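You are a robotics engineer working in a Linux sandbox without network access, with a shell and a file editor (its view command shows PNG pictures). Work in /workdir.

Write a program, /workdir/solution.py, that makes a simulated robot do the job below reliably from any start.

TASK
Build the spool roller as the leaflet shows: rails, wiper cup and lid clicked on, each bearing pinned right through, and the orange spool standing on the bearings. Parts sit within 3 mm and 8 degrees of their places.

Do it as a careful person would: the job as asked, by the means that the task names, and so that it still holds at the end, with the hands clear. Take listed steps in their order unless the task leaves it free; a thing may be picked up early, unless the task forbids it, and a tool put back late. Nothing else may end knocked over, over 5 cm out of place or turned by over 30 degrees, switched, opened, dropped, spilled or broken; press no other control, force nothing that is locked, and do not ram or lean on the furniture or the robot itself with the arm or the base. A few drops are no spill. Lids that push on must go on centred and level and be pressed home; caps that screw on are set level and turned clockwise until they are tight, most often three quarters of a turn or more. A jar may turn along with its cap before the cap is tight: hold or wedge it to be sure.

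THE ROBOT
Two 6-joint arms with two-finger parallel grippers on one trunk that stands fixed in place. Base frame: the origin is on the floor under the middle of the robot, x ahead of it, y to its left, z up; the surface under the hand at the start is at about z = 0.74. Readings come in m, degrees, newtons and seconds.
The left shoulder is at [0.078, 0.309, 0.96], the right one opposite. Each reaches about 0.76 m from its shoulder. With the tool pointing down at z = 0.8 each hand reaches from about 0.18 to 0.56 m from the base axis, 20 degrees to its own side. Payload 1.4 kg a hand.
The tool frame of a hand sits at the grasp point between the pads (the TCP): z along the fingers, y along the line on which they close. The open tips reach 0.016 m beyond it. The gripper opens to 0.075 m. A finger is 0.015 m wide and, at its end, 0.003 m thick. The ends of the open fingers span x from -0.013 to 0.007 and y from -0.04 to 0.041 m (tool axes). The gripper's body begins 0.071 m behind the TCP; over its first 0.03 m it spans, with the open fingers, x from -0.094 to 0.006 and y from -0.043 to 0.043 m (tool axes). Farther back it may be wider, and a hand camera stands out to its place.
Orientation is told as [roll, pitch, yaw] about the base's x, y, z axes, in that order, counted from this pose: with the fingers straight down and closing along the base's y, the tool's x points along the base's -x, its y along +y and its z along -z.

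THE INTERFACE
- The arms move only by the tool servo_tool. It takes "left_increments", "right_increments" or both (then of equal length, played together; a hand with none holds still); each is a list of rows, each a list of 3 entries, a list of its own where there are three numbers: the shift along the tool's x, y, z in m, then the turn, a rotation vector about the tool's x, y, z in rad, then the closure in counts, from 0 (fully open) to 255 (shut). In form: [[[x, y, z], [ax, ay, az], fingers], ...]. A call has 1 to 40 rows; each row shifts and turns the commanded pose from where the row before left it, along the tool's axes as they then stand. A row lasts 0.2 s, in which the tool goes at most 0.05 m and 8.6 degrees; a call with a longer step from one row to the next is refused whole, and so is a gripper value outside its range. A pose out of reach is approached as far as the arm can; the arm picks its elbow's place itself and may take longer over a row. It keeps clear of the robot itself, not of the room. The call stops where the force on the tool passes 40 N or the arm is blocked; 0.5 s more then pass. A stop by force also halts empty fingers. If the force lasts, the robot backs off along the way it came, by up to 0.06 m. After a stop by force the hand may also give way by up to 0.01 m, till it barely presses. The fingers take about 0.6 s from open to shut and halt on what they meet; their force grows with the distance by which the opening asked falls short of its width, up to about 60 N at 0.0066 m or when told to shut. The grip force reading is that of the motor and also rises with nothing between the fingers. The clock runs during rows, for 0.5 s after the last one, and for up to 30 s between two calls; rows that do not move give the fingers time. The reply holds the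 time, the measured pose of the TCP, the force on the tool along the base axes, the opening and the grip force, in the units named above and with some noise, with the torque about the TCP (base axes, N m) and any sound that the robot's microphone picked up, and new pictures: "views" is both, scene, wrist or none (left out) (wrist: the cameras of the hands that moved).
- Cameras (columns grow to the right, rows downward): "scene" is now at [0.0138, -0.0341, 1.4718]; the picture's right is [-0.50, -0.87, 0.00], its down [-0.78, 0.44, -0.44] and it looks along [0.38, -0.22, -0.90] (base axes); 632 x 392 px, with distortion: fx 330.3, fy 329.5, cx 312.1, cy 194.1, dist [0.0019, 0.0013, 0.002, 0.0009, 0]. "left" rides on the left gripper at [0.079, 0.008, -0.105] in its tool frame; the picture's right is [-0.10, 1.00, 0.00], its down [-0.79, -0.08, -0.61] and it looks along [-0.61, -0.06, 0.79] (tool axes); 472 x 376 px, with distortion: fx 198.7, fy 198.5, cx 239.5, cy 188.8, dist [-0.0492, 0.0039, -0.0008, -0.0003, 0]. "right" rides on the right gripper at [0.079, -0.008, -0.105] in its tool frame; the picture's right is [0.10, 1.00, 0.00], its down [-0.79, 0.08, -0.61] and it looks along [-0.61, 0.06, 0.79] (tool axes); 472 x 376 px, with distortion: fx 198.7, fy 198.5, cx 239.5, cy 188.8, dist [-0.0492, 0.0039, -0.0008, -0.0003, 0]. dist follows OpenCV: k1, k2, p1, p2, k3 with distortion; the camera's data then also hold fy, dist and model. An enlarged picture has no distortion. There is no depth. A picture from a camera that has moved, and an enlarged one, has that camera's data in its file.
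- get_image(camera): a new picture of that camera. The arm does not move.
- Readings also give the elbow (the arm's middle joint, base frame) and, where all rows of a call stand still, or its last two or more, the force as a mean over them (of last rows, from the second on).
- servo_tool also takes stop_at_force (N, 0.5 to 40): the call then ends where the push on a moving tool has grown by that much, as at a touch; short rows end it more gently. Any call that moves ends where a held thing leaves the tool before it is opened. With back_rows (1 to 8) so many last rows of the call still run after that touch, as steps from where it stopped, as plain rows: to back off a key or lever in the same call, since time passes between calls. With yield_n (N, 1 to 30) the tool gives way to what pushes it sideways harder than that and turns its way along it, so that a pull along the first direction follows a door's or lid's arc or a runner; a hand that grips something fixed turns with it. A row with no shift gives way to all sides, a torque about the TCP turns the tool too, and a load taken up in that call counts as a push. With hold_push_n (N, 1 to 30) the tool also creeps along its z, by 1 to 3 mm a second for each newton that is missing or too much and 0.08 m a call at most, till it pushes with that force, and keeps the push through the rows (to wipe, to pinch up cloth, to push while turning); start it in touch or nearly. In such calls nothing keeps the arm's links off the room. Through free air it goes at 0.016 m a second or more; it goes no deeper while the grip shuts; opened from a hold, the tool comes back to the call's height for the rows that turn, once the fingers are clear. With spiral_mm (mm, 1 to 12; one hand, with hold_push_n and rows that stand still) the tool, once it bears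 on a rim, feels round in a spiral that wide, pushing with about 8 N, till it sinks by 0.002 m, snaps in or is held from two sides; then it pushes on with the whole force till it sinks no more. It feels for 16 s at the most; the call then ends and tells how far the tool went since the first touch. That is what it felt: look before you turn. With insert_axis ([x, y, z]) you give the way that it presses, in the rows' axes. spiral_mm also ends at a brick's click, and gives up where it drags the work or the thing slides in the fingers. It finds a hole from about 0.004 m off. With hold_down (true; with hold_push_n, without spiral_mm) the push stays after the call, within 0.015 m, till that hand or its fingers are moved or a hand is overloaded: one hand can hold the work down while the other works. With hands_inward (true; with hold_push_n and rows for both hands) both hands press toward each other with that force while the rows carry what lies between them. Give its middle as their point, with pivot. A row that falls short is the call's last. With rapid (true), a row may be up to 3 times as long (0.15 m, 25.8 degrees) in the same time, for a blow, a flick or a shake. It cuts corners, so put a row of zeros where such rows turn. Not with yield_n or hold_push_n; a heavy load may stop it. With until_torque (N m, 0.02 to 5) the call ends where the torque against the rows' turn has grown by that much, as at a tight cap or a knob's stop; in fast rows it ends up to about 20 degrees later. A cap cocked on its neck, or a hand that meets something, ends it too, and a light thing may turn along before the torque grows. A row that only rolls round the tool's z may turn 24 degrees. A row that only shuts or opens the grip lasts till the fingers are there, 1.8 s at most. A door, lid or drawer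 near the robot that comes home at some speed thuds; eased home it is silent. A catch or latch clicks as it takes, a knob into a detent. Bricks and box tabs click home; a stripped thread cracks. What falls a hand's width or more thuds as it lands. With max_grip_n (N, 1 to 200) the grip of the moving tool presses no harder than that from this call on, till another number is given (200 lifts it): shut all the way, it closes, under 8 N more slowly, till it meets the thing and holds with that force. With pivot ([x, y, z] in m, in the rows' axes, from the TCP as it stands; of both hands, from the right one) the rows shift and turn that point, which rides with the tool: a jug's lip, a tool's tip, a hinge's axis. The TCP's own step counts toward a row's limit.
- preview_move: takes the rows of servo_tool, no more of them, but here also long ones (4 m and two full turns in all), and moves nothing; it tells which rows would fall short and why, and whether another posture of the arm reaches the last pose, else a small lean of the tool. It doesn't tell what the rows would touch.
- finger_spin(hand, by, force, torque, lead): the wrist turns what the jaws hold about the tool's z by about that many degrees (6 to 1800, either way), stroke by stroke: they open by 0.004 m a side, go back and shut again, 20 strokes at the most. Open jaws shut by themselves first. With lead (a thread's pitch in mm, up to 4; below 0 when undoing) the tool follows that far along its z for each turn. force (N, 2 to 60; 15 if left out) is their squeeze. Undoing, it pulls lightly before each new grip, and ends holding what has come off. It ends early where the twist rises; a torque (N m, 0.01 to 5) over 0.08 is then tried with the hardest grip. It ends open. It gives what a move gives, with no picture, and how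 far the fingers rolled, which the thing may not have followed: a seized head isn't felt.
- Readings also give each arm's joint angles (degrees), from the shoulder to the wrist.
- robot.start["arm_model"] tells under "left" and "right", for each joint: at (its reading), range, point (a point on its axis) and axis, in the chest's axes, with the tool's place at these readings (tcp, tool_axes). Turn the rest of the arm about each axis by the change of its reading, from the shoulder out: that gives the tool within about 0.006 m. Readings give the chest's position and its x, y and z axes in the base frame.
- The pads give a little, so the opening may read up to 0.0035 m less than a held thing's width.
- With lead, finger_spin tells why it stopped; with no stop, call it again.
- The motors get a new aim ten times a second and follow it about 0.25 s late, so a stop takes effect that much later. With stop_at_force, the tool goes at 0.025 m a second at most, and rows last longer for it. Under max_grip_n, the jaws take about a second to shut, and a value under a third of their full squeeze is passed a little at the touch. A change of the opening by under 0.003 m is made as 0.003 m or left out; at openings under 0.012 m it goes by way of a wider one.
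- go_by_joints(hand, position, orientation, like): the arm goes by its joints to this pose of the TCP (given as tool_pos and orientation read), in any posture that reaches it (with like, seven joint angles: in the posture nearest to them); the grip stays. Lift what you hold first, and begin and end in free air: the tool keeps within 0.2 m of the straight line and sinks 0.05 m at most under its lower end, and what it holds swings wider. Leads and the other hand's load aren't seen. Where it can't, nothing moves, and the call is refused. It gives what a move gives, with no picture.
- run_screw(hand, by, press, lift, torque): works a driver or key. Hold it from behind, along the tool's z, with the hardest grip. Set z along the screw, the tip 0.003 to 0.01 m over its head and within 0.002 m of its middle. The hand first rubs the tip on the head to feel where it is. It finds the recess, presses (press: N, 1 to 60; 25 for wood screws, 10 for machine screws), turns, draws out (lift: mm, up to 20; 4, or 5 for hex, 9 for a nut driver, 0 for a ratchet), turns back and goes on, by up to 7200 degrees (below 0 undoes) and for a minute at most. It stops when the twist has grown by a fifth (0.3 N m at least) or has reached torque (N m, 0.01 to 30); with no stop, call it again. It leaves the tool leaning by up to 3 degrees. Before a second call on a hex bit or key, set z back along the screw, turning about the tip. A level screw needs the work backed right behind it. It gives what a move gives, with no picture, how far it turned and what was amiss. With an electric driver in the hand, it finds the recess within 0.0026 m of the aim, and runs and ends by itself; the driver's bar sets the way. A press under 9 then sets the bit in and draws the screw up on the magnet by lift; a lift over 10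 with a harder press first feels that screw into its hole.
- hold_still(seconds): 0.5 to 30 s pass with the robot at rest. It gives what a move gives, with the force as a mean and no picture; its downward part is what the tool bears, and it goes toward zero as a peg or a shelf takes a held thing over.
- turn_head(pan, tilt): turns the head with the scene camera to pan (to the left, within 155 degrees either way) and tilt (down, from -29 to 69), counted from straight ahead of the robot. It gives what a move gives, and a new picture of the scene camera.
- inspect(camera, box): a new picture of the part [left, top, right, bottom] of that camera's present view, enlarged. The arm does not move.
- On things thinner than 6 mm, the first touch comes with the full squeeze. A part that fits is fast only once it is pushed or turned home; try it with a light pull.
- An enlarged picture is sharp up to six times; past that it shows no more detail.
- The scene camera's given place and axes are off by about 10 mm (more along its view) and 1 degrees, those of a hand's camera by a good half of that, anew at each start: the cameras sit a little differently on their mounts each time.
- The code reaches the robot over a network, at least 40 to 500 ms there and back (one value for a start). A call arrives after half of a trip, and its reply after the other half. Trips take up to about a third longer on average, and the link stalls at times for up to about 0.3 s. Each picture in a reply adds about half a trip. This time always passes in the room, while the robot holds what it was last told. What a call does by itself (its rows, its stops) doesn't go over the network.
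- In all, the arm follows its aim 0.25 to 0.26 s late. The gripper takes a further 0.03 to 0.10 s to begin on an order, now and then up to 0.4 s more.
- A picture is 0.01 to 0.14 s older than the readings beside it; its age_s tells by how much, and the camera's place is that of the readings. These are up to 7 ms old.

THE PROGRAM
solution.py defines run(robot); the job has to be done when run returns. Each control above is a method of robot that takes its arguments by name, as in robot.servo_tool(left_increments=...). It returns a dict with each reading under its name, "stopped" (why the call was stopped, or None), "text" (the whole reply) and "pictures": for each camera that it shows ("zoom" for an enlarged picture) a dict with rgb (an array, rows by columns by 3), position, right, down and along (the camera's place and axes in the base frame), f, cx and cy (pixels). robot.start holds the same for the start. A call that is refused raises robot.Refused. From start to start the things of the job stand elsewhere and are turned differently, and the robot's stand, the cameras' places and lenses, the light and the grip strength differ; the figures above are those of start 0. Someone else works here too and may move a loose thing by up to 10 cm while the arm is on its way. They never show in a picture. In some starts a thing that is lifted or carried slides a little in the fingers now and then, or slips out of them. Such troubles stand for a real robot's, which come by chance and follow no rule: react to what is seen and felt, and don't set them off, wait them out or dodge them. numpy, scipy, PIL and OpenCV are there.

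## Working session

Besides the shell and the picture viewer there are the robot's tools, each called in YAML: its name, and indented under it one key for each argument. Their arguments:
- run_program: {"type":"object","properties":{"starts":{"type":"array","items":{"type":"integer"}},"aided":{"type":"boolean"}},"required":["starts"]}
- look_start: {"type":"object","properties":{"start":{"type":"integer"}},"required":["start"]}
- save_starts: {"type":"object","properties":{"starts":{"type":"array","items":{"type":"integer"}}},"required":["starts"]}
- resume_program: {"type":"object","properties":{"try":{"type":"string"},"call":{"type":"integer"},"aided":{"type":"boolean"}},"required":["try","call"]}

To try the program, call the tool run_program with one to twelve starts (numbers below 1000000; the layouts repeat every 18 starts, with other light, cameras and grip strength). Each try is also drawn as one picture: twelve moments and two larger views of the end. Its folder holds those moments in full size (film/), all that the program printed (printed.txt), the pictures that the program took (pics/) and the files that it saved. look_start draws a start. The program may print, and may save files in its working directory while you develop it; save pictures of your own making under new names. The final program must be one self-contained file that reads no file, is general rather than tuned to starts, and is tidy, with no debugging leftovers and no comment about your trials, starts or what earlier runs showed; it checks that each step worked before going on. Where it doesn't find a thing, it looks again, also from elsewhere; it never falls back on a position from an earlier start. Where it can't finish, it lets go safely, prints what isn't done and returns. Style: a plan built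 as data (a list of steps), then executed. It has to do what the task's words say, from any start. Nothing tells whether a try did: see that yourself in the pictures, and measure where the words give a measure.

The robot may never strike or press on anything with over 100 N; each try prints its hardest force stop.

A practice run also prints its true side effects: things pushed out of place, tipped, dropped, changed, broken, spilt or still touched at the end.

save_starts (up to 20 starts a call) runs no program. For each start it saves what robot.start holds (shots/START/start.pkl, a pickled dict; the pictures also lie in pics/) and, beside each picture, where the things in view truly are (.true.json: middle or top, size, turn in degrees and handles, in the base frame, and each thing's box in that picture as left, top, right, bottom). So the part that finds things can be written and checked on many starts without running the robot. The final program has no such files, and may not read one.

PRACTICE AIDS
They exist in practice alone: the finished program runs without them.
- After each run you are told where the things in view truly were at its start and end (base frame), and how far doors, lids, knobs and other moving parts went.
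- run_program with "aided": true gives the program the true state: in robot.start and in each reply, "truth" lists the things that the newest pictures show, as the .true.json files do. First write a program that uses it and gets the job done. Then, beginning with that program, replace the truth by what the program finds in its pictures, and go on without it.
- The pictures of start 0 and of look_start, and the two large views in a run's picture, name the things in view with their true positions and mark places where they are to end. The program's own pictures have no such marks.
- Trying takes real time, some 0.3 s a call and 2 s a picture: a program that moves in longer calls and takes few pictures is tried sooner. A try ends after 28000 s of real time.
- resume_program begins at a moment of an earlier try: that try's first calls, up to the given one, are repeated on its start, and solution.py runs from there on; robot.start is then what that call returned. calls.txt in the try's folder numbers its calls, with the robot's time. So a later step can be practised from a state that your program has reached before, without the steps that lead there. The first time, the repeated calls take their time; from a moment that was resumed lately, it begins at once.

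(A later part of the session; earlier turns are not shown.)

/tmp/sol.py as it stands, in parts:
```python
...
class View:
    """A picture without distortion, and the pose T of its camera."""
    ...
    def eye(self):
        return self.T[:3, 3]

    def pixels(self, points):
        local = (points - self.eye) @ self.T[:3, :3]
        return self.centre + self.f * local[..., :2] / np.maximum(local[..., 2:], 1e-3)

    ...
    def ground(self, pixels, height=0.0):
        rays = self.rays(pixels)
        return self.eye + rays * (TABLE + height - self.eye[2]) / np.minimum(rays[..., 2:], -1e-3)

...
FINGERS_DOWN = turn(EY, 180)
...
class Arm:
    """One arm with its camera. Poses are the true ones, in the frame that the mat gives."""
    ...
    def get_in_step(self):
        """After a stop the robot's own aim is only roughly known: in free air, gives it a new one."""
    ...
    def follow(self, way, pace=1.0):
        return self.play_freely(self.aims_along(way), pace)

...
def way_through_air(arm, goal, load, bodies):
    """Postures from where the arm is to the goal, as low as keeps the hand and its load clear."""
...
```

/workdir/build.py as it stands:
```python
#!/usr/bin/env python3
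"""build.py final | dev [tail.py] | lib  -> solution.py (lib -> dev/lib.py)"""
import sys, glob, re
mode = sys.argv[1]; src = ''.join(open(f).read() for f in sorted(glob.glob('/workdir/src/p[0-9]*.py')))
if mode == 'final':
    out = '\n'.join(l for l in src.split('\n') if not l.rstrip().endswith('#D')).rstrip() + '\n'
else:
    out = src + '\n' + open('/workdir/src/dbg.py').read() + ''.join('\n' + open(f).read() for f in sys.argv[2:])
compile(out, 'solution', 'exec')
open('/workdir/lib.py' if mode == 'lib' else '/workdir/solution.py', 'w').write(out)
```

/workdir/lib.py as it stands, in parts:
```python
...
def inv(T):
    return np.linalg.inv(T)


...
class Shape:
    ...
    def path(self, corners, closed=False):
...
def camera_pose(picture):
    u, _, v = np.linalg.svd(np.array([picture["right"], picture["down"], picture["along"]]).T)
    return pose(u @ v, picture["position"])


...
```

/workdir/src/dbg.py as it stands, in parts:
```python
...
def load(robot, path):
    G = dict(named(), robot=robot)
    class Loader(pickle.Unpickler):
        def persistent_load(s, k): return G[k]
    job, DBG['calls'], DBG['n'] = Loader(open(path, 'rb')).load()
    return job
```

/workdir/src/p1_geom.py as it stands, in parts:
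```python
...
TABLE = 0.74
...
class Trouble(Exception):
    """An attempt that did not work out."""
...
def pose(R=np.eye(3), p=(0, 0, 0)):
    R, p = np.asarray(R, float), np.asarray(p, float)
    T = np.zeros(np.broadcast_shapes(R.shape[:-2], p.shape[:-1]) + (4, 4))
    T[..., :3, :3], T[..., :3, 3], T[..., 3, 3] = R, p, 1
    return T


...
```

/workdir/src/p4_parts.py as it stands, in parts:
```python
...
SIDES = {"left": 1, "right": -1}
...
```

```bash
cd /workdir && cat dev/x1.py dev/r_pin.py dev/r.py; cat mont.py; ls shots/0 shots/0/pics; cat shots/0/pics/000_scene.true.json | head -c 5000
```

```text
def rack_shapes(base):
    b=Shape().box((-113,113),(-15,15),(0,12)); p=Shape().box((-90,90),(-15,15),(0,5))
    return [(b,base@shift(-1,150,0)),(p,base@shift(-7,220,0))]
class Job:
    def __init__(s,robot):
        s.robot=robot; s.arms={h:Arm(robot,h) for h in SIDES}; s.parts=[]; s.fixed=[]
    def bodies(s,*but): return [p.body for p in s.parts if p not in but]+s.fixed
    def travel(s,arm,T,part=None,hold=None):
        arm.get_in_step()
        arm.follow(way_through_air(arm,T,[(part.kind.shape,hold)] if part else [],s.bodies(part)))
    def park(s,arm): s.travel(arm,pose(p=(0.26,0.45*SIDES[arm.side],0.96))@FINGERS_DOWN)
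    def survey(s):
        for a in s.arms.values(): s.park(a)
        r=s.robot.turn_head(pan=0,tilt=55)
        for t in {(t['name'],tuple(t['centre'])):t for t in r['truth']+s.robot.start['truth']}.values():
            c=np.array(t['centre']); n=t['name']; on=pose(p=(c[0],c[1],TABLE))
            if 'base' in n: s.base=Part(BASE,on,True); s.parts.append(s.base)
            if 'rail' in n: s.parts.append(Part(RAIL,on@turn(EZ,t['yaw']+90)))
            if 'bearing' in n: s.parts.append(Part(BEARING,pose(p=c)@ON_EDGE))
            if 'pin' in n: s.parts.append(Part(PIN,pose(p=c)@shift(0,6.9,0)@ON_EDGE))
            if 'cup' in n: s.parts.append(Part(CUP,on))
            if 'lid' in n: s.parts.append(Part(LID,on))
            if 'plug' in n: s.parts.append(Part(PLUG,pose(p=c)))
            if 'spool' in n: s.parts.append(Part(SPOOL,pose(p=c)@ON_EDGE))
        s.fixed=rack_shapes(s.base.pose); s.origin=np.array([0.0,0.01])+BOLD0
        for a in s.arms.values():
            y=SIDES[a.side]; b=s.base.pose[:3,3]
            for k,(dx,dy,z,yaw,lean) in enumerate([(-0.05,0.12,0.17,-20,10),(-0.08,0.08,0.12,-70,0),(-0.02,0.06,0.10,10,25)]):
                s.travel(a,pose(p=b+(dx,y*dy,z))@turn(EZ,y*yaw)@turn(EY,-lean)@FINGERS_DOWN)
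                if k==0: log('fingers',a.find_fingers(),untwist(inv(a.given_mount)@a.mount)/spread(1,1))
                v=a.look(apply(a.pose,0.12*EZ),1.3); a.take_bearings(v,s.origin)
                f=fit(v,[s.base.body],s.bodies(s.base)+[a.hand()],s.base.pose,spread((3,3,.2),(.05,.05,1)))
            s.park(a)
    def truth(s,name):
        return [(t['centre'],t['yaw'],t['tilt']) for t in (DBG['truth'] or []) if name in t['name']]
    def plan(s,seat):
        best=(np.inf,)
        for part in s.parts:
            if part.kind is seat.kind and not part.fitted:
                for arm,g in product(s.arms.values(),part.kind.grips):
                    c1,T1=best_pick(arm,part,g.hold,g.width,s.bodies(part))
                    if c1+g.cost<best[0]:
                        c2,T2=best_place(arm,seat,s.base.pose,g.hold,g.width,s.bodies(part))
                        if c1+c2+g.cost<best[0]: best=(c1+c2+g.cost,part,arm,g,T1,T2)
        return best
    def pick(s,part,arm,g,T):
        for other in s.arms.values():
            if other is not arm: s.park(other)
        arm.set_fingers(g.width+2*SLACK)
        s.travel(arm,T@shift(z=-LOOK_BACK))
        v=arm.look(part.middle,1.3 if part.kind in (RAIL,SPOOL) else 1.8); arm.take_bearings(v,s.origin)
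        f=fit(v,[part.body],s.bodies(part)+[arm.hand()],pose(p=part.middle),spread((3,3,.3),(.3,.3,3)))
        part.pose=f.change@part.pose; log('part at',part.pose[:3,3]*1000,s.truth(part.kind.name))
        c,T=best_pick(arm,part,g.hold,g.width,s.bodies(part))
        arm.settle(T@shift(z=-14),T[:3,3],1.5,2); arm.settle(T,T[:3,3],1.0,3)
        before=arm.pose; arm.set_fingers(0,part.kind.squeeze); log('gap',arm.gap,'moved',untwist(inv(before)@arm.pose)/spread(1,1))
        hold=g.hold@pose(p=(inv(g.hold)@inv(before)@T@g.hold)[:3,3]); hold[1,3]=g.hold[1,3]
        arm.move(moved(arm.pose,22*MM*EZ)); log('gap',arm.gap)
        return hold
    def in_hand(s,v,arm,part,hold):
        f=fit(v,[(part.kind.shape,arm.pose@hold)],[arm.hand()],arm.pose@shift(z=8),spread((1.5,.3,1.5),(.4,2.5,1.5 if part.kind is PIN else .4)))
        return inv(arm.pose)@f.change@arm.pose@hold
    def hover(s,seat,part,arm,g,hold):
        c,T=best_place(arm,seat,s.base.pose,hold,g.width,s.bodies(part)); d=s.base.pose[:3,:3]@seat.way_in
        S=inv(s.base.pose)@T@hold
        s.travel(arm,moved(T,-d*(seat.travel+8)*MM+12*MM*EZ),part,hold)
        arm.settle(moved(T,-d*(seat.travel+7)*MM),T[:3,3],2.5,2)
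        point=(s.base.pose@S)[:3,3]
        for it in range(2):
            v=arm.look(point-d*seat.travel*MM,1.5 if part.kind in (RAIL,SPOOL) else 2.5)
            hold=s.in_hand(v,arm,part,hold)
            built=[p.body for p in s.parts if p.fitted]
            f=fit(v,built,[arm.hand(),(part.kind.shape,arm.pose@hold)],pose(p=point),spread((1.2,1.2,.8),(.2,.2,.4)))
            arm.local=arm.local@inv(arm.pose)@inv(f.change)@arm.pose
            T=s.base.pose@S@inv(hold)
            log('  off',(apply(arm.pose@inv(T),point)-point)/MM, untwist(arm.pose@inv(T))[3:]*57.3)
            arm.settle(moved(T,-d*(seat.travel+2.5)*MM),point,(0.5 if it else 0.8)+np.abs(d),4)
        return T,S,hold,d,point
    def report(s,arm,T,point,tag):
        r=DBG['last']; log(tag,'off',(apply(arm.pose@inv(T),point)-point)/MM,'rot',untwist(arm.pose@inv(T))[3:]*57.3,'F',r[arm.side+'_ft_force'],'gap %.1f'%arm.gap)
    def fit_on(s,seat,forces):
        checkpoint(s,seat.name); t=time.time()
        c,part,arm,g,T1,T2=s.plan(seat); log('plan',arm.side,c,'tilts',angle(T1[:3,2],-EZ),angle(T2[:3,2],-EZ),'cpu',time.time()-t)
        hold=s.pick(part,arm,g,T1)
        T,S,hold,d,point=s.hover(seat,part,arm,g,hold)
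        for back in np.arange(seat.travel-2,seat.let_go-1,-4):
            arm.press(moved(T,-d*back*MM),d*0.5,point); s.report(arm,T,point,'in %.0f'%back)
        for F in forces:
            if 'snap' in DBG['last']['text']: log({k:v for k,v in DBG['last'].items() if 'snap' in str(v) and k!='text'}); break
            arm.press(moved(T,-d*seat.let_go*MM),d*F,point,2); s.report(arm,T,point,'F %d'%F)
        arm.press(arm.pose,0*d,point,3); s.report(arm,T,point,'eased')
        arm.set_fingers(g.width+7); arm.move(arm.pose@shift(z=-30))
        part.pose=s.base.pose@S; part.fitted=True
        v=arm.look(point,1.5 if part.kind in (RAIL,SPOOL) else 2.5); rest=[p.body for p in s.parts if p.fitted and p is not part]
        f=fit(v,rest,[arm.hand(),part.body],pose(p=point),spread((1.2,1.2,.8),(.2,.2,.4))); v.T=inv(f.change)@v.T
        f=fit(v,[part.body],rest+[arm.hand()],pose(p=point),spread(1.5,2))
        log('truth',s.truth(part.kind.name),s.truth('base'))
BOLD0=np.array([0,0.04])
def thread(s,arm,T,d,point,start,stop,radius,limit=11,gain=0.6):
    lag=0; trace=[]; advance=9
    u=unit(np.cross(d,EZ))
    for k in range(24):
        e=(apply(arm.pose@inv(T),point)-point)/MM; a=-e@d; side=np.hypot(e@u,e[2]); trace.append('%.1f(%.1f,%.1f)'%(a,e@u,e[2]))
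        if a<stop or lag>limit: break
        step=0.3 if a>23.5 and side>0.9 and k<8 else 2.5
        here,ahead=arm.joints_for(np.array([moved(T,-d*a*MM),moved(T,-d*(a-step)*MM)]))
        aim=arm.aim+gain*(here-arm.q)+ahead-here
        if a<23 and advance<1.5:
            t=np.arange(1,9)[:,None]; ring=radius*MM*np.minimum(1,(9-t)/4)*(np.cos(t*np.pi/2.5+k)*u+np.sin(t*np.pi/2.5+k)*EZ)
            aims=[*arm.chain.inverse(moved(arm.chain.forward(aim),ring)),aim]
        else: aims=[aim]
        arm.play(aims)
        advance=a+(apply(arm.pose@inv(T),point)-point)@d/MM
        lag=max(0,lag+step-advance) if a<24 else 0
    log('TR r',radius,a<stop,'lag %.0f'%lag,' '.join(trace))
    return a<stop
def pinch(s,arm,seat,out):
    B=s.base.pose; d=B[:3,:3]@seat.way_in; S=B@seat.pose; shoulder=S[:3,3]; y=np.sign(seat.pose[1,3])
    def at(o,gap):
        c=shoulder-d*((12+o)-20.5)/2*MM+3.0*MM*EZ
        return pose(p=c)@turn(EX,-6*y)@turn(EY,-10)@FINGERS_DOWN@shift(z=-15.5)
    g=32.5+out+10; arm.set_fingers(g)
    s.travel(arm,moved(at(out,g),25*MM*EZ)); arm.settle(moved(at(out,g),12*MM*EZ),shoulder,1.5,2)
    v=arm.look(shoulder,2.0); built=[p.body for p in s.parts if p.fitted]
    f=fit(v,built,[arm.hand()],pose(p=shoulder),spread((1.5,1.5,.8),(.2,.2,.4))); arm.local=arm.local@inv(arm.pose)@inv(f.change)@arm.pose
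    arm.settle(at(out,g),shoulder,(2,2,1),3); s.report(arm,at(0,0),shoulder,'down')
    save_view(arm.look(shoulder,2.0))
    for o in list(np.arange(out,0,-4))+[0]:
        arm.closure=round(255*(1-(32.5+o-1)/75)); arm.squeeze=12
        arm.play(arm.aims_along([arm.joints_for(at(o,0))])*2,max_grip_n=12); s.report(arm,at(0,0),shoulder,'pinch %.0f'%o)
    arm.set_fingers(0,12); s.report(arm,at(0,0),shoulder,'shut'); save_view(arm.look(shoulder,2.0))
    arm.set_fingers(42); arm.move(moved(arm.pose,30*MM*EZ)); save_view(arm.look(shoulder,2.0))
def pin(s,seat,offsets):
    checkpoint(s,seat.name)
    c,part,arm,g,T1,T2=s.plan(seat); log('plan',arm.side,c,'tilts',angle(T1[:3,2],-EZ),angle(T2[:3,2],-EZ))
    hold=s.pick(part,arm,g,T1)
    T,S,hold,d,point=s.hover(seat,part,arm,g,hold); log('hold',untwist(inv(g.hold)@hold)/spread(1,1))
    for k,radius in enumerate(offsets):
        U=T
        ok=thread(s,arm,U,d,point,26,14.5,radius)
        if k==len(offsets)-1: break
        arm.bias=np.clip(arm.aim-arm.q,-0.03,0.03)*np.array([0,1,1,0.5,0,0])
        arm.move(moved(U,-d*31*MM)); arm.settle(moved(U,-d*29*MM),point,1.5,2)
        v=arm.look(point-d*20*MM,2.5); hold=s.in_hand(v,arm,part,hold)
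        f=fit(v,[p.body for p in s.parts if p.fitted],[arm.hand(),(part.kind.shape,arm.pose@hold)],pose(p=point),spread((1.5,1.5,.8),(.2,.2,.8)))
        arm.local=arm.local@inv(arm.pose)@inv(f.change)@arm.pose; T=s.base.pose@S@inv(hold)
    out=-(apply(arm.pose@inv(T),point)-point)@d/MM
    arm.set_fingers(24); arm.move(arm.pose@shift(z=-30)); log('released at',out); save_view(arm.look(point,2.0)); log(s.truth('pin'),s.truth('base'))
    if out<19: pinch(s,arm,seat,out)
    part.pose=s.base.pose@S; part.fitted=True; log(s.truth('pin'),s.truth('base'),s.truth('rail'))
def run(robot):
    robot=Counted(robot); job=Job(robot); job.survey()
    for seat in [PLAN[k] for k in (0,4,2)]: job.fit_on(seat,[2,4,6,9,12,15,20] if seat.push else [1.5])
    pin(job,PLAN[8],[2.5,4]*5)
    pin(job,PLAN[6],[2.5,4]*5)
    checkpoint(job,'end')
def run(robot):
    robot=Counted(robot); s=job=Job(robot); job.survey()
    seat=PLAN[10]; checkpoint(s,seat.name)
    part=[p for p in s.parts if p.kind is seat.kind][0]; arm=s.arms['left']; g=part.kind.grips[0]
    c,T1=best_pick(arm,part,g.hold,g.width,s.bodies(part)); s.travel(arm,T1@shift(z=-50)); arm.look(part.middle,1.1); part.pose[:2,3]=s.truth('cup')[0][0][:2]
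    c,T1=best_pick(arm,part,g.hold,g.width,s.bodies(part)); hold=s.pick(part,arm,g,T1); y=1
    U=pose(p=(0.38,0.1*y,1.0))@turn(EZ,-90*y)@turn(EY,-80)@FINGERS_DOWN
    s.travel(arm,U,part,hold); other=s.arms['right']
    s.travel(other,pose(p=(0.36,-0.12*y,0.98))@turn(EZ,90*y)@turn(EY,-55)@FINGERS_DOWN); save_view(other.look((arm.pose@hold)[:3,3],6))
    save_view(other.look((arm.pose@arm.mount)[:3,3],3))
    s.park(other); s.travel(arm,moved(T1,20*MM*EZ),part,hold); arm.settle(T1,T1[:3,3],1,2); arm.set_fingers(45); arm.move(arm.pose@shift(z=-40))
    job.fit_on(seat,[2,4,6,9,12,15,20])
import sys
from PIL import Image, ImageDraw
def mont(files,out,cols=2,scale=1.0,label=True):
    ims=[Image.open(f).convert('RGB') for f in files]
    if scale!=1: ims=[i.resize((int(i.width*scale),int(i.height*scale)),Image.LANCZOS) for i in ims]
    w=max(i.width for i in ims);h=max(i.height for i in ims)
    rows=(len(ims)+cols-1)//cols
    W=Image.new('RGB',(w*cols,h*rows))
    d=ImageDraw.Draw(W)
    for k,i in enumerate(ims):
        W.paste(i,((k%cols)*w,(k//cols)*h))
        if label: d.text(((k%cols)*w+3,(k//cols)*h+3),files[k].split('/')[-1],fill=(255,0,255))
    W.save(out)
if __name__=='__main__':
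    mont(sys.argv[4:],sys.argv[1],int(sys.argv[2]),float(sys.argv[3]))
shots/0:
pics
start.pkl

shots/0/pics:
000_left.json
000_left.png
000_left.true.json
000_right.json
000_right.png
000_right.true.json
000_scene.json
000_scene.png
000_scene.true.json
{"time_s": 0.0, "things": [{"name": "ball bearing", "centre": [0.385, 0.04, 0.758], "size": [0.03, 0.03, 0.009], "yaw": 0.0, "tilt": 90, "foot_top_z": [0.742, 0.774], "box": [201, 212, 211, 225]}, {"name": "white axle pin", "centre": [0.403, 0.11, 0.759], "size": [0.016, 0.016, 0.035], "yaw": 0.0, "tilt": 90, "foot_top_z": [0.751, 0.767], "box": [165, 221, 183, 232]}, {"name": "ball bearing", "centre": [0.449, 0.04, 0.758], "size": [0.03, 0.03, 0.009], "yaw": 0.0, "tilt": 90, "foot_top_z": [0.742, 0.774], "box": [192, 191, 201, 203]}, {"name": "white axle pin", "centre": [0.451, 0.11, 0.759], "size": [0.016, 0.016, 0.035], "yaw": 180.0, "tilt": 90, "foot_top_z": [0.751, 0.767], "box": [159, 205, 175, 216]}, {"name": "ball bearing", "centre": [0.513, 0.04, 0.758], "size": [0.03, 0.03, 0.009], "yaw": 0.0, "tilt": 90, "foot_top_z": [0.742, 0.774], "box": [183, 171, 192, 183]}, {"name": "white axle pin", "centre": [0.499, 0.11, 0.759], "size": [0.016, 0.016, 0.035], "yaw": 180.0, "tilt": 90, "foot_top_z": [0.751, 0.767], "box": [152, 189, 169, 200]}, {"name": "ball bearing", "centre": [0.577, 0.04, 0.758], "size": [0.03, 0.03, 0.009], "yaw": 0.0, "tilt": 90, "foot_top_z": [0.742, 0.774], "box": [174, 152, 183, 164]}, {"name": "white axle pin", "centre": [0.547, 0.11, 0.759], "size": [0.016, 0.016, 0.035], "yaw": 0.0, "tilt": 90, "foot_top_z": [0.751, 0.767], "box": [147, 174, 163, 185]}, {"name": "yellow felt plug", "centre": [0.287, 0.056, 0.753], "size": [0.019, 0.019, 0.026], "yaw": 147.0, "tilt": 0, "foot_top_z": [0.74, 0.766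], "box": [210, 253, 222, 264]}, {"name": "orange filament spool", "centre": [0.495, -0.35, 0.816], "size": [0.14, 0.14, 0.044], "yaw": -85.0, "tilt": 90, "foot_top_z": [0.746, 0.886], "box": [310, 76, 350, 130]}, {"name": "blue rail", "centre": [0.417, -0.205, 0.758], "size": [0.02, 0.124, 0.036], "yaw": -95.0, "tilt": 0, "foot_top_z": [0.74, 0.775], "box": [279, 143, 306, 188]}, {"name": "blue rail", "centre": [0.486, -0.28, 0.758], "size": [0.02, 0.124, 0.036], "yaw": -68.0, "tilt": 0, "foot_top_z": [0.74, 0.775], "box": [285, 119, 326, 151]}, {"name": "green wiper cup", "centre": [0.329, -0.106, 0.754], "size": [0.03, 0.03, 0.028], "yaw": -105.0, "tilt": 0, "foot_top_z": [0.74, 0.768], "box": [266, 203, 280, 219]}, {"name": "green wiper lid", "centre": [0.303, -0.193, 0.752], "size": [0.03, 0.03, 0.024], "yaw": -178.0, "tilt": 0, "foot_top_z": [0.74, 0.764], "box": [305, 196, 317, 210]}, {"name": "blue whistle", "centre": [0.407, 0.363, 0.748], "size": [0.048, 0.024, 0.017], "yaw": -10.0, "tilt": 0, "foot_top_z": [0.74, 0.757], "box": [55, 270, 72, 292]}, {"name": "roller base", "centre": [0.482, -0.11, 0.75], "size": [0.072, 0.182, 0.021], "yaw": -90.0, "tilt": 0, "foot_top_z": [0.74, 0.761], "box": [222, 132, 275, 196]}]}
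```

View /workdir/start0/pics/000_scene.png

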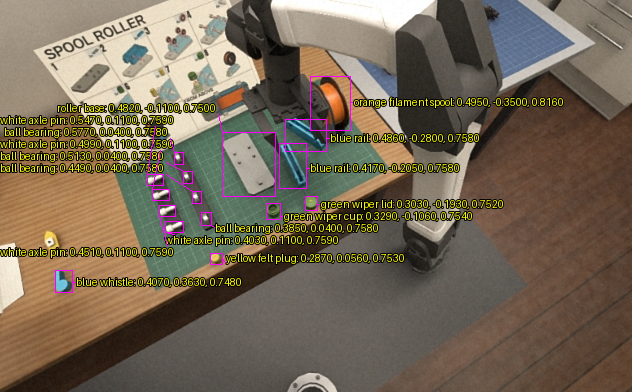

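```bash
cd /workdir
cat > dev/data1.py <<'E'
def run(robot):
    arms={h:Arm(robot,h) for h in SIDES}
    for a in arms.values():
        a.get_in_step(); a.follow(way_through_air(a,pose(p=(0.26,0.45*SIDES[a.side],0.96))@FINGERS_DOWN,[],[]))
    r=robot.turn_head(pan=0,tilt=55); over=r['pictures']['scene']; tiles=[]
    for j in range(3):
        for i in range(4):
            x,y=15+148*i,95+90*j
            tiles.append(robot.inspect(camera='scene',box=[x,y,x+158,y+98])['pictures']['zoom'])
    pickle.dump(dict(over=over,tiles=tiles,truth=r['truth'],start_truth=robot.start['truth']),open('survey.pkl','wb'))
E
python3 build.py dev dev/data1.py; ls runs; ls runs/023_start14 runs/023_start14/pics | head -40
```

```text
002_start14
003_start14
004_start14
005_start14
006_start14
007_start14
008_start10
009_start15
009_start9
010_start14
011_start14
012_start14
013_start14
014_start14
015_start14
016_start14
017_start14
018_start14
019_start14
020_start14
021_start14
022_start14
023_start14
runs/023_start14:
calls.txt
cp_wiper_cup.pkl
film
film.png
log.txt
moves.pkl
pics
printed.txt
solution.py
v

runs/023_start14/pics:
000_left.json
000_left.png
000_right.json
000_right.png
000_scene.json
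000_scene.png
006_scene.json
006_scene.png
009_zoom.json
009_zoom.png
010_zoom.json
010_zoom.png
012_zoom.json
012_zoom.png
015_zoom.json
015_zoom.png
020_zoom.json
020_zoom.png
021_zoom.json
021_zoom.png
023_zoom.json
023_zoom.png
026_zoom.json
026_zoom.png
032_zoom.json
032_zoom.png
036_zoom.json
```

run_program:
  starts: [118,113]
  aided: true

```text
start 118: the program ran to its end; ended at 21 s after 17 calls; force stops 0; side effects: none; picture: runs/024_start118/film.png
truly, at the start (base frame, m): ball bearing middle [0.435, 0.09, 0.758], turned 0.0 degrees; white axle pin middle [0.453, 0.16, 0.759], turned 0.0 degrees; ball bearing middle [0.499, 0.09, 0.758], turned 0.0 degrees; white axle pin middle [0.501, 0.16, 0.759], turned 180.0 degrees; ball bearing middle [0.563, 0.09, 0.758], turned 0.0 degrees; white axle pin middle [0.549, 0.16, 0.759], turned 180.0 degrees; ball bearing middle [0.627, 0.09, 0.758], turned 0.0 degrees; white axle pin middle [0.597, 0.16, 0.759], turned 0.0 degrees; yellow felt plug middle [0.396, -0.22, 0.753], turned 106.0 degrees; orange filament spool middle [0.545, -0.3, 0.816], turned -85.0 degrees; blue rail middle [0.46, -0.149, 0.75], turned 72.0 degrees; blue rail middle [0.533, -0.236, 0.758], turned -95.0 degrees; green wiper cup middle [0.436, 0.035, 0.754], turned -105.0 degrees; green wiper lid middle [0.333, -0.091, 0.752], turned 36.0 degrees; roller base middle [0.532, -0.06, 0.75], turned -90.0 degrees; blue whistle middle [0.457, 0.413, 0.748], turned -10.0 degrees
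truly, at the end (base frame, m): ball bearing middle [0.435, 0.09, 0.758], turned 0.0 degrees; white axle pin middle [0.453, 0.16, 0.759], turned 0.0 degrees; ball bearing middle [0.499, 0.09, 0.758], turned 0.0 degrees; white axle pin middle [0.501, 0.16, 0.759], turned 180.0 degrees; ball bearing middle [0.563, 0.09, 0.758], turned 0.0 degrees; white axle pin middle [0.549, 0.16, 0.759], turned 180.0 degrees; ball bearing middle [0.627, 0.09, 0.758], turned 0.0 degrees; white axle pin middle [0.597, 0.16, 0.759], turned 0.0 degrees; yellow felt plug middle [0.396, -0.22, 0.753], turned 106.0 degrees; orange filament spool middle [0.545, -0.3, 0.816], turned -85.0 degrees; blue rail middle [0.46, -0.149, 0.75], turned 72.0 degrees; blue rail middle [0.533, -0.236, 0.758], turned -95.0 degrees; green wiper cup middle [0.436, 0.035, 0.754], turned -105.0 degrees; green wiper lid middle [0.333, -0.091, 0.752], turned 36.0 degrees; blue whistle middle [0.457, 0.413, 0.748], turned -10.0 degrees; white toy box right lid wing middle [0.438, 0.607, 0.741], turned to 0.0 degrees (shut 90.0, open 0.0)
truly, parts that move: white toy box right lid wing turns from 90 (shut) to 0 (open) degrees: 0 at the start, 0 to 0 on the way, 0 at the end

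start 113: the program ran to its end; ended at 19 s after 18 calls; force stops 0; side effects: none; picture: runs/024_start113/film.png
truly, at the start (base frame, m): ball bearing middle [0.285, 0.14, 0.758], turned 0.0 degrees; white axle pin middle [0.303, 0.21, 0.759], turned 0.0 degrees; ball bearing middle [0.349, 0.14, 0.758], turned 0.0 degrees; white axle pin middle [0.351, 0.21, 0.759], turned 180.0 degrees; ball bearing middle [0.413, 0.14, 0.758], turned 0.0 degrees; white axle pin middle [0.399, 0.21, 0.759], turned 180.0 degrees; ball bearing middle [0.477, 0.14, 0.758], turned 0.0 degrees; white axle pin middle [0.447, 0.21, 0.759], turned 0.0 degrees; yellow felt plug middle [0.442, 0.271, 0.753], turned -69.0 degrees; orange filament spool middle [0.395, -0.25, 0.816], turned -85.0 degrees; blue rail middle [0.375, -0.108, 0.758], turned -97.0 degrees; blue rail middle [0.287, -0.175, 0.758], turned -107.0 degrees; green wiper cup middle [0.232, 0.207, 0.754], turned 17.0 degrees; green wiper lid middle [0.195, -0.059, 0.752], turned -1.0 degrees; roller base middle [0.382, -0.01, 0.75], turned -90.0 degrees; blue whistle middle [0.307, 0.463, 0.748], turned -10.0 degrees
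truly, at the end (base frame, m): ball bearing middle [0.285, 0.14, 0.758], turned 0.0 degrees; white axle pin middle [0.303, 0.21, 0.759], turned 0.0 degrees; ball bearing middle [0.349, 0.14, 0.758], turned 0.0 degrees; white axle pin middle [0.351, 0.21, 0.759], turned 180.0 degrees; ball bearing middle [0.413, 0.14, 0.758], turned 0.0 degrees; white axle pin middle [0.399, 0.21, 0.759], turned 180.0 degrees; ball bearing middle [0.477, 0.14, 0.758], turned 0.0 degrees; white axle pin middle [0.447, 0.21, 0.759], turned 0.0 degrees; yellow felt plug middle [0.442, 0.271, 0.753], turned -69.0 degrees; orange filament spool middle [0.395, -0.25, 0.816], turned -85.0 degrees; blue rail middle [0.375, -0.108, 0.758], turned -97.0 degrees; blue rail middle [0.287, -0.175, 0.758], turned -107.0 degrees; green wiper cup middle [0.232, 0.207, 0.754], turned 17.0 degrees; green wiper lid middle [0.195, -0.059, 0.752], turned -1.0 degrees; blue whistle middle [0.307, 0.463, 0.748], turned -10.0 degrees; yellow boat middle [0.417, 0.47, 0.75], turned 8.0 degrees
```

```bash
cd /workdir && cat > dev/mos.py <<'E'
import sys; sys.path.insert(0,'/workdir')
from lib import *
def mosaic(d,zoom=4):
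    over=d['over']; f=over['f']*zoom; T=camera_pose(over)
    x0,y0,x1,y1=15,95,15+148*3+158,95+180+98
    size=(int((x1-x0)*zoom),int((y1-y0)*zoom)); K=np.array([[f,0,(over['cx']-x0)*zoom],[0,f,(over['cy']-y0)*zoom],[0,0,1]])
    out=np.zeros(size[::-1]+(3,),np.uint8)
    for t in d['tiles']:
        Kt=np.array([[t['f'],0,t['cx']],[0,t['f'],t['cy']],[0,0,1]])
        H=K@T[:3,:3].T@camera_pose(t)[:3,:3]@inv(Kt)
        cv2.warpPerspective(t['rgb'],H,size,out,cv2.INTER_LINEAR,cv2.BORDER_TRANSPARENT)
    return dict(over,rgb=out,f=f,cx=K[0,2],cy=K[1,2])
if __name__=='__main__':
    d=pickle.load(open(sys.argv[1],'rb')); m=mosaic(d); cv2.imwrite('/tmp/m.png',cv2.resize(m['rgb'][...,::-1],None,fx=.65,fy=.65,interpolation=cv2.INTER_AREA)); cv2.imwrite('/tmp/mfull.png',m['rgb'][...,::-1]); cv2.imwrite('/tmp/o.png',d['over']['rgb'][...,::-1])
    for t in d['tiles'][:5]: print({k:v for k,v in t.items() if k!='rgb'})
    print({k:v for k,v in d['over'].items() if k!='rgb'})
E
python3 build.py lib; python3 dev/mos.py runs/024_start118/survey.pkl; ls -la --time-style=full-iso runs/024_start118 runs/024_start113 | grep -E "pkl|solution|film"
```

```text
{'position': array([ 0.03, -0.  ,  1.48]), 'right': array([-0., -1.,  0.]), 'down': array([-0.82,  0.  , -0.57]), 'along': array([ 0.57, -0.  , -0.82]), 'f': 1027.3, 'cx': 1176.8, 'cy': 394.1, 'age_s': 0.129}
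{'position': array([ 0.03, -0.  ,  1.48]), 'right': array([-0., -1.,  0.]), 'down': array([-0.82,  0.  , -0.57]), 'along': array([ 0.57, -0.  , -0.82]), 'f': 1028.1, 'cx': 593.5, 'cy': 393.9, 'age_s': 0.114}
{'position': array([ 0.03, -0.  ,  1.48]), 'right': array([-0., -1.,  0.]), 'down': array([-0.82,  0.  , -0.57]), 'along': array([ 0.57, -0.  , -0.82]), 'f': 1030.7, 'cx': 7.9, 'cy': 393.9, 'age_s': 0.12}
{'position': array([ 0.03, -0.  ,  1.48]), 'right': array([-0., -1.,  0.]), 'down': array([-0.82,  0.  , -0.57]), 'along': array([ 0.57, -0.  , -0.82]), 'f': 1032.4, 'cx': -575.3, 'cy': 394.5, 'age_s': 0.129}
{'position': array([ 0.03, -0.  ,  1.48]), 'right': array([-0., -1.,  0.]), 'down': array([-0.82,  0.  , -0.57]), 'along': array([ 0.57, -0.  , -0.82]), 'f': 1028.1, 'cx': 1176.5, 'cy': 38.5, 'age_s': 0.124}
{'position': array([ 0.03, -0.  ,  1.48]), 'right': array([-0., -1.,  0.]), 'down': array([-0.82,  0.  , -0.57]), 'along': array([ 0.57, -0.  , -0.82]), 'f': 260.2, 'cx': 312.1, 'cy': 194.1, 'fy': 259.7, 'dist': array([0., 0., 0., 0., 0.]), 'model': 'radial', 'age_s': 0.109}
drwxr-xr-x  2 agent agent    4096 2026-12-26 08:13:23.549203563 +0000 film
-rw-r--r--  1 agent agent 1230527 1970-01-01 00:00:00.000000000 +0000 film.png
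-rw-r--r--  1 agent agent   51297 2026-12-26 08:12:52.067053265 +0000 solution.py
-rw-r--r--  1 agent agent 9603447 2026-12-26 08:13:17.189203294 +0000 survey.pkl
drwxr-xr-x  2 agent agent    4096 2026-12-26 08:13:25.929203663 +0000 film
-rw-r--r--  1 agent agent 1227182 1970-01-01 00:00:00.000000000 +0000 film.png
-rw-r--r--  1 agent agent   51297 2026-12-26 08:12:52.654129215 +0000 solution.py
-rw-r--r--  1 agent agent 9603566 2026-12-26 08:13:18.881203366 +0000 survey.pkl
```

View /tmp/m.png

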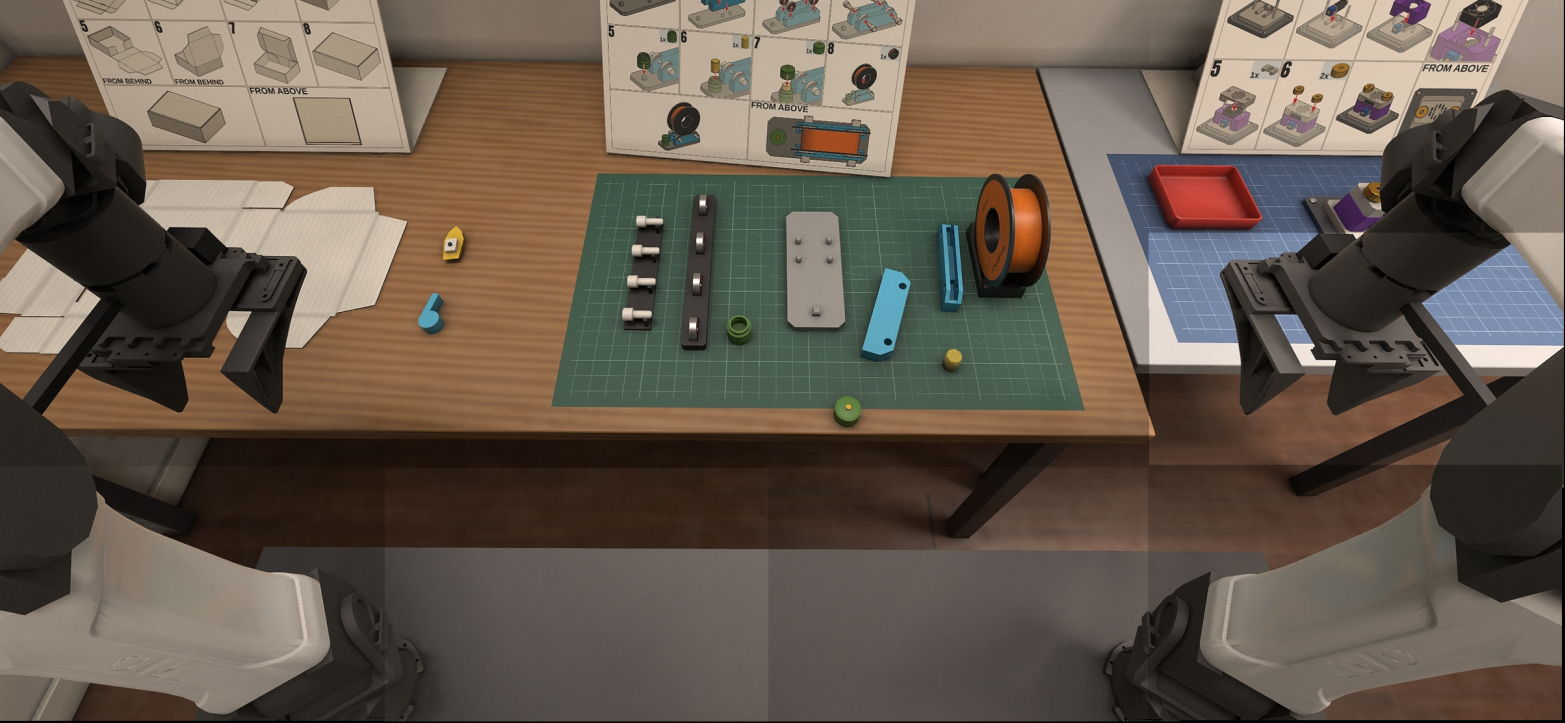

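```bash
cd /workdir && cat > src/p5_survey.py <<'E'
# ---------------------------------------------------------------- finding the parts

def largest_patch(mask):
    labels, count = ndimage.label(mask)
    return labels == np.bincount(labels[mask], minlength=2).argmax() if count else mask


def mat_bounds(view):
    """The mat's least and greatest x and y."""
    patch = largest_patch(ndimage.binary_opening(view.mat, iterations=int(view.f / 300) + 1))
    if patch.sum() < 500:
        raise Trouble("the mat is not in view")
    points = view.ground(np.argwhere(patch)[:, ::-1])[:, :2]
    return np.percentile(points, (0.5, 99.5), axis=0)


def bench_view(robot, pan):
    """The mat and its surroundings, pieced together from enlarged pictures of the head camera."""
    whole = robot.turn_head(pan=pan, tilt=55)["pictures"]["scene"]
    overview = View(whole)
    xs, ys = (mat_bounds(overview) + [(-0.07, -0.1), (0.01, 0.17)]).T
    corners = overview.pixels(np.array(list(product(xs, ys, (TABLE, TABLE + 0.06)))))
    low, high = corners.min(0).clip(0), np.minimum(corners.max(0), overview.size)
    zoom = min(6, 1250 / overview.f)
    tile = overview.size / zoom
    size, centre = tuple(((high - low) * zoom).astype(int)), (overview.centre - low) * zoom
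    rgb = np.zeros(size[::-1] + (3,), np.uint8)
    counts = np.ceil((high - low) / (tile - 8)).astype(int)
    for corner in product(*map(np.linspace, low - 4, high + 4 - tile, counts)):
        corner = np.clip(corner, 0, overview.size - tile)
        piece = robot.inspect(camera="scene", box=[*corner.tolist(), *(corner + tile).tolist()])["pictures"]["zoom"]
        (left, top), (right, bottom) = corner.astype(int), (corner + tile).astype(int)
        gain = whole["rgb"][top:bottom, left:right].mean((0, 1)) / piece["rgb"].mean((0, 1))
        scale = overview.f * zoom / piece["f"]
        placing = np.c_[scale * np.eye(2), centre - scale * np.array([piece["cx"], piece["cy"]])]
        cv2.warpAffine((piece["rgb"] * gain).clip(0, 255).astype(np.uint8), placing, size, rgb,
                       cv2.INTER_LINEAR, cv2.BORDER_TRANSPARENT)
    return View(dict(whole, rgb=rgb, f=overview.f * zoom, cx=centre[0], cy=centre[1]))


E
cat > dev/data1.py <<'E'
def run(robot):
    arms={h:Arm(robot,h) for h in SIDES}
    for a in arms.values():
        a.get_in_step(); a.follow(way_through_air(a,pose(p=(0.26,0.45*SIDES[a.side],0.96))@FINGERS_DOWN,[],[]))
    v=bench_view(robot,0); r=robot.turn_head(pan=0,tilt=55)
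    pickle.dump(dict(over=r['pictures']['scene'],rgb=v.rgb,f=v.f,centre=v.centre,T=v.T,truth=r['truth'],start_truth=robot.start['truth']),open('survey.pkl','wb'))
E
python3 build.py dev dev/data1.py
```

```text
(no output)
```

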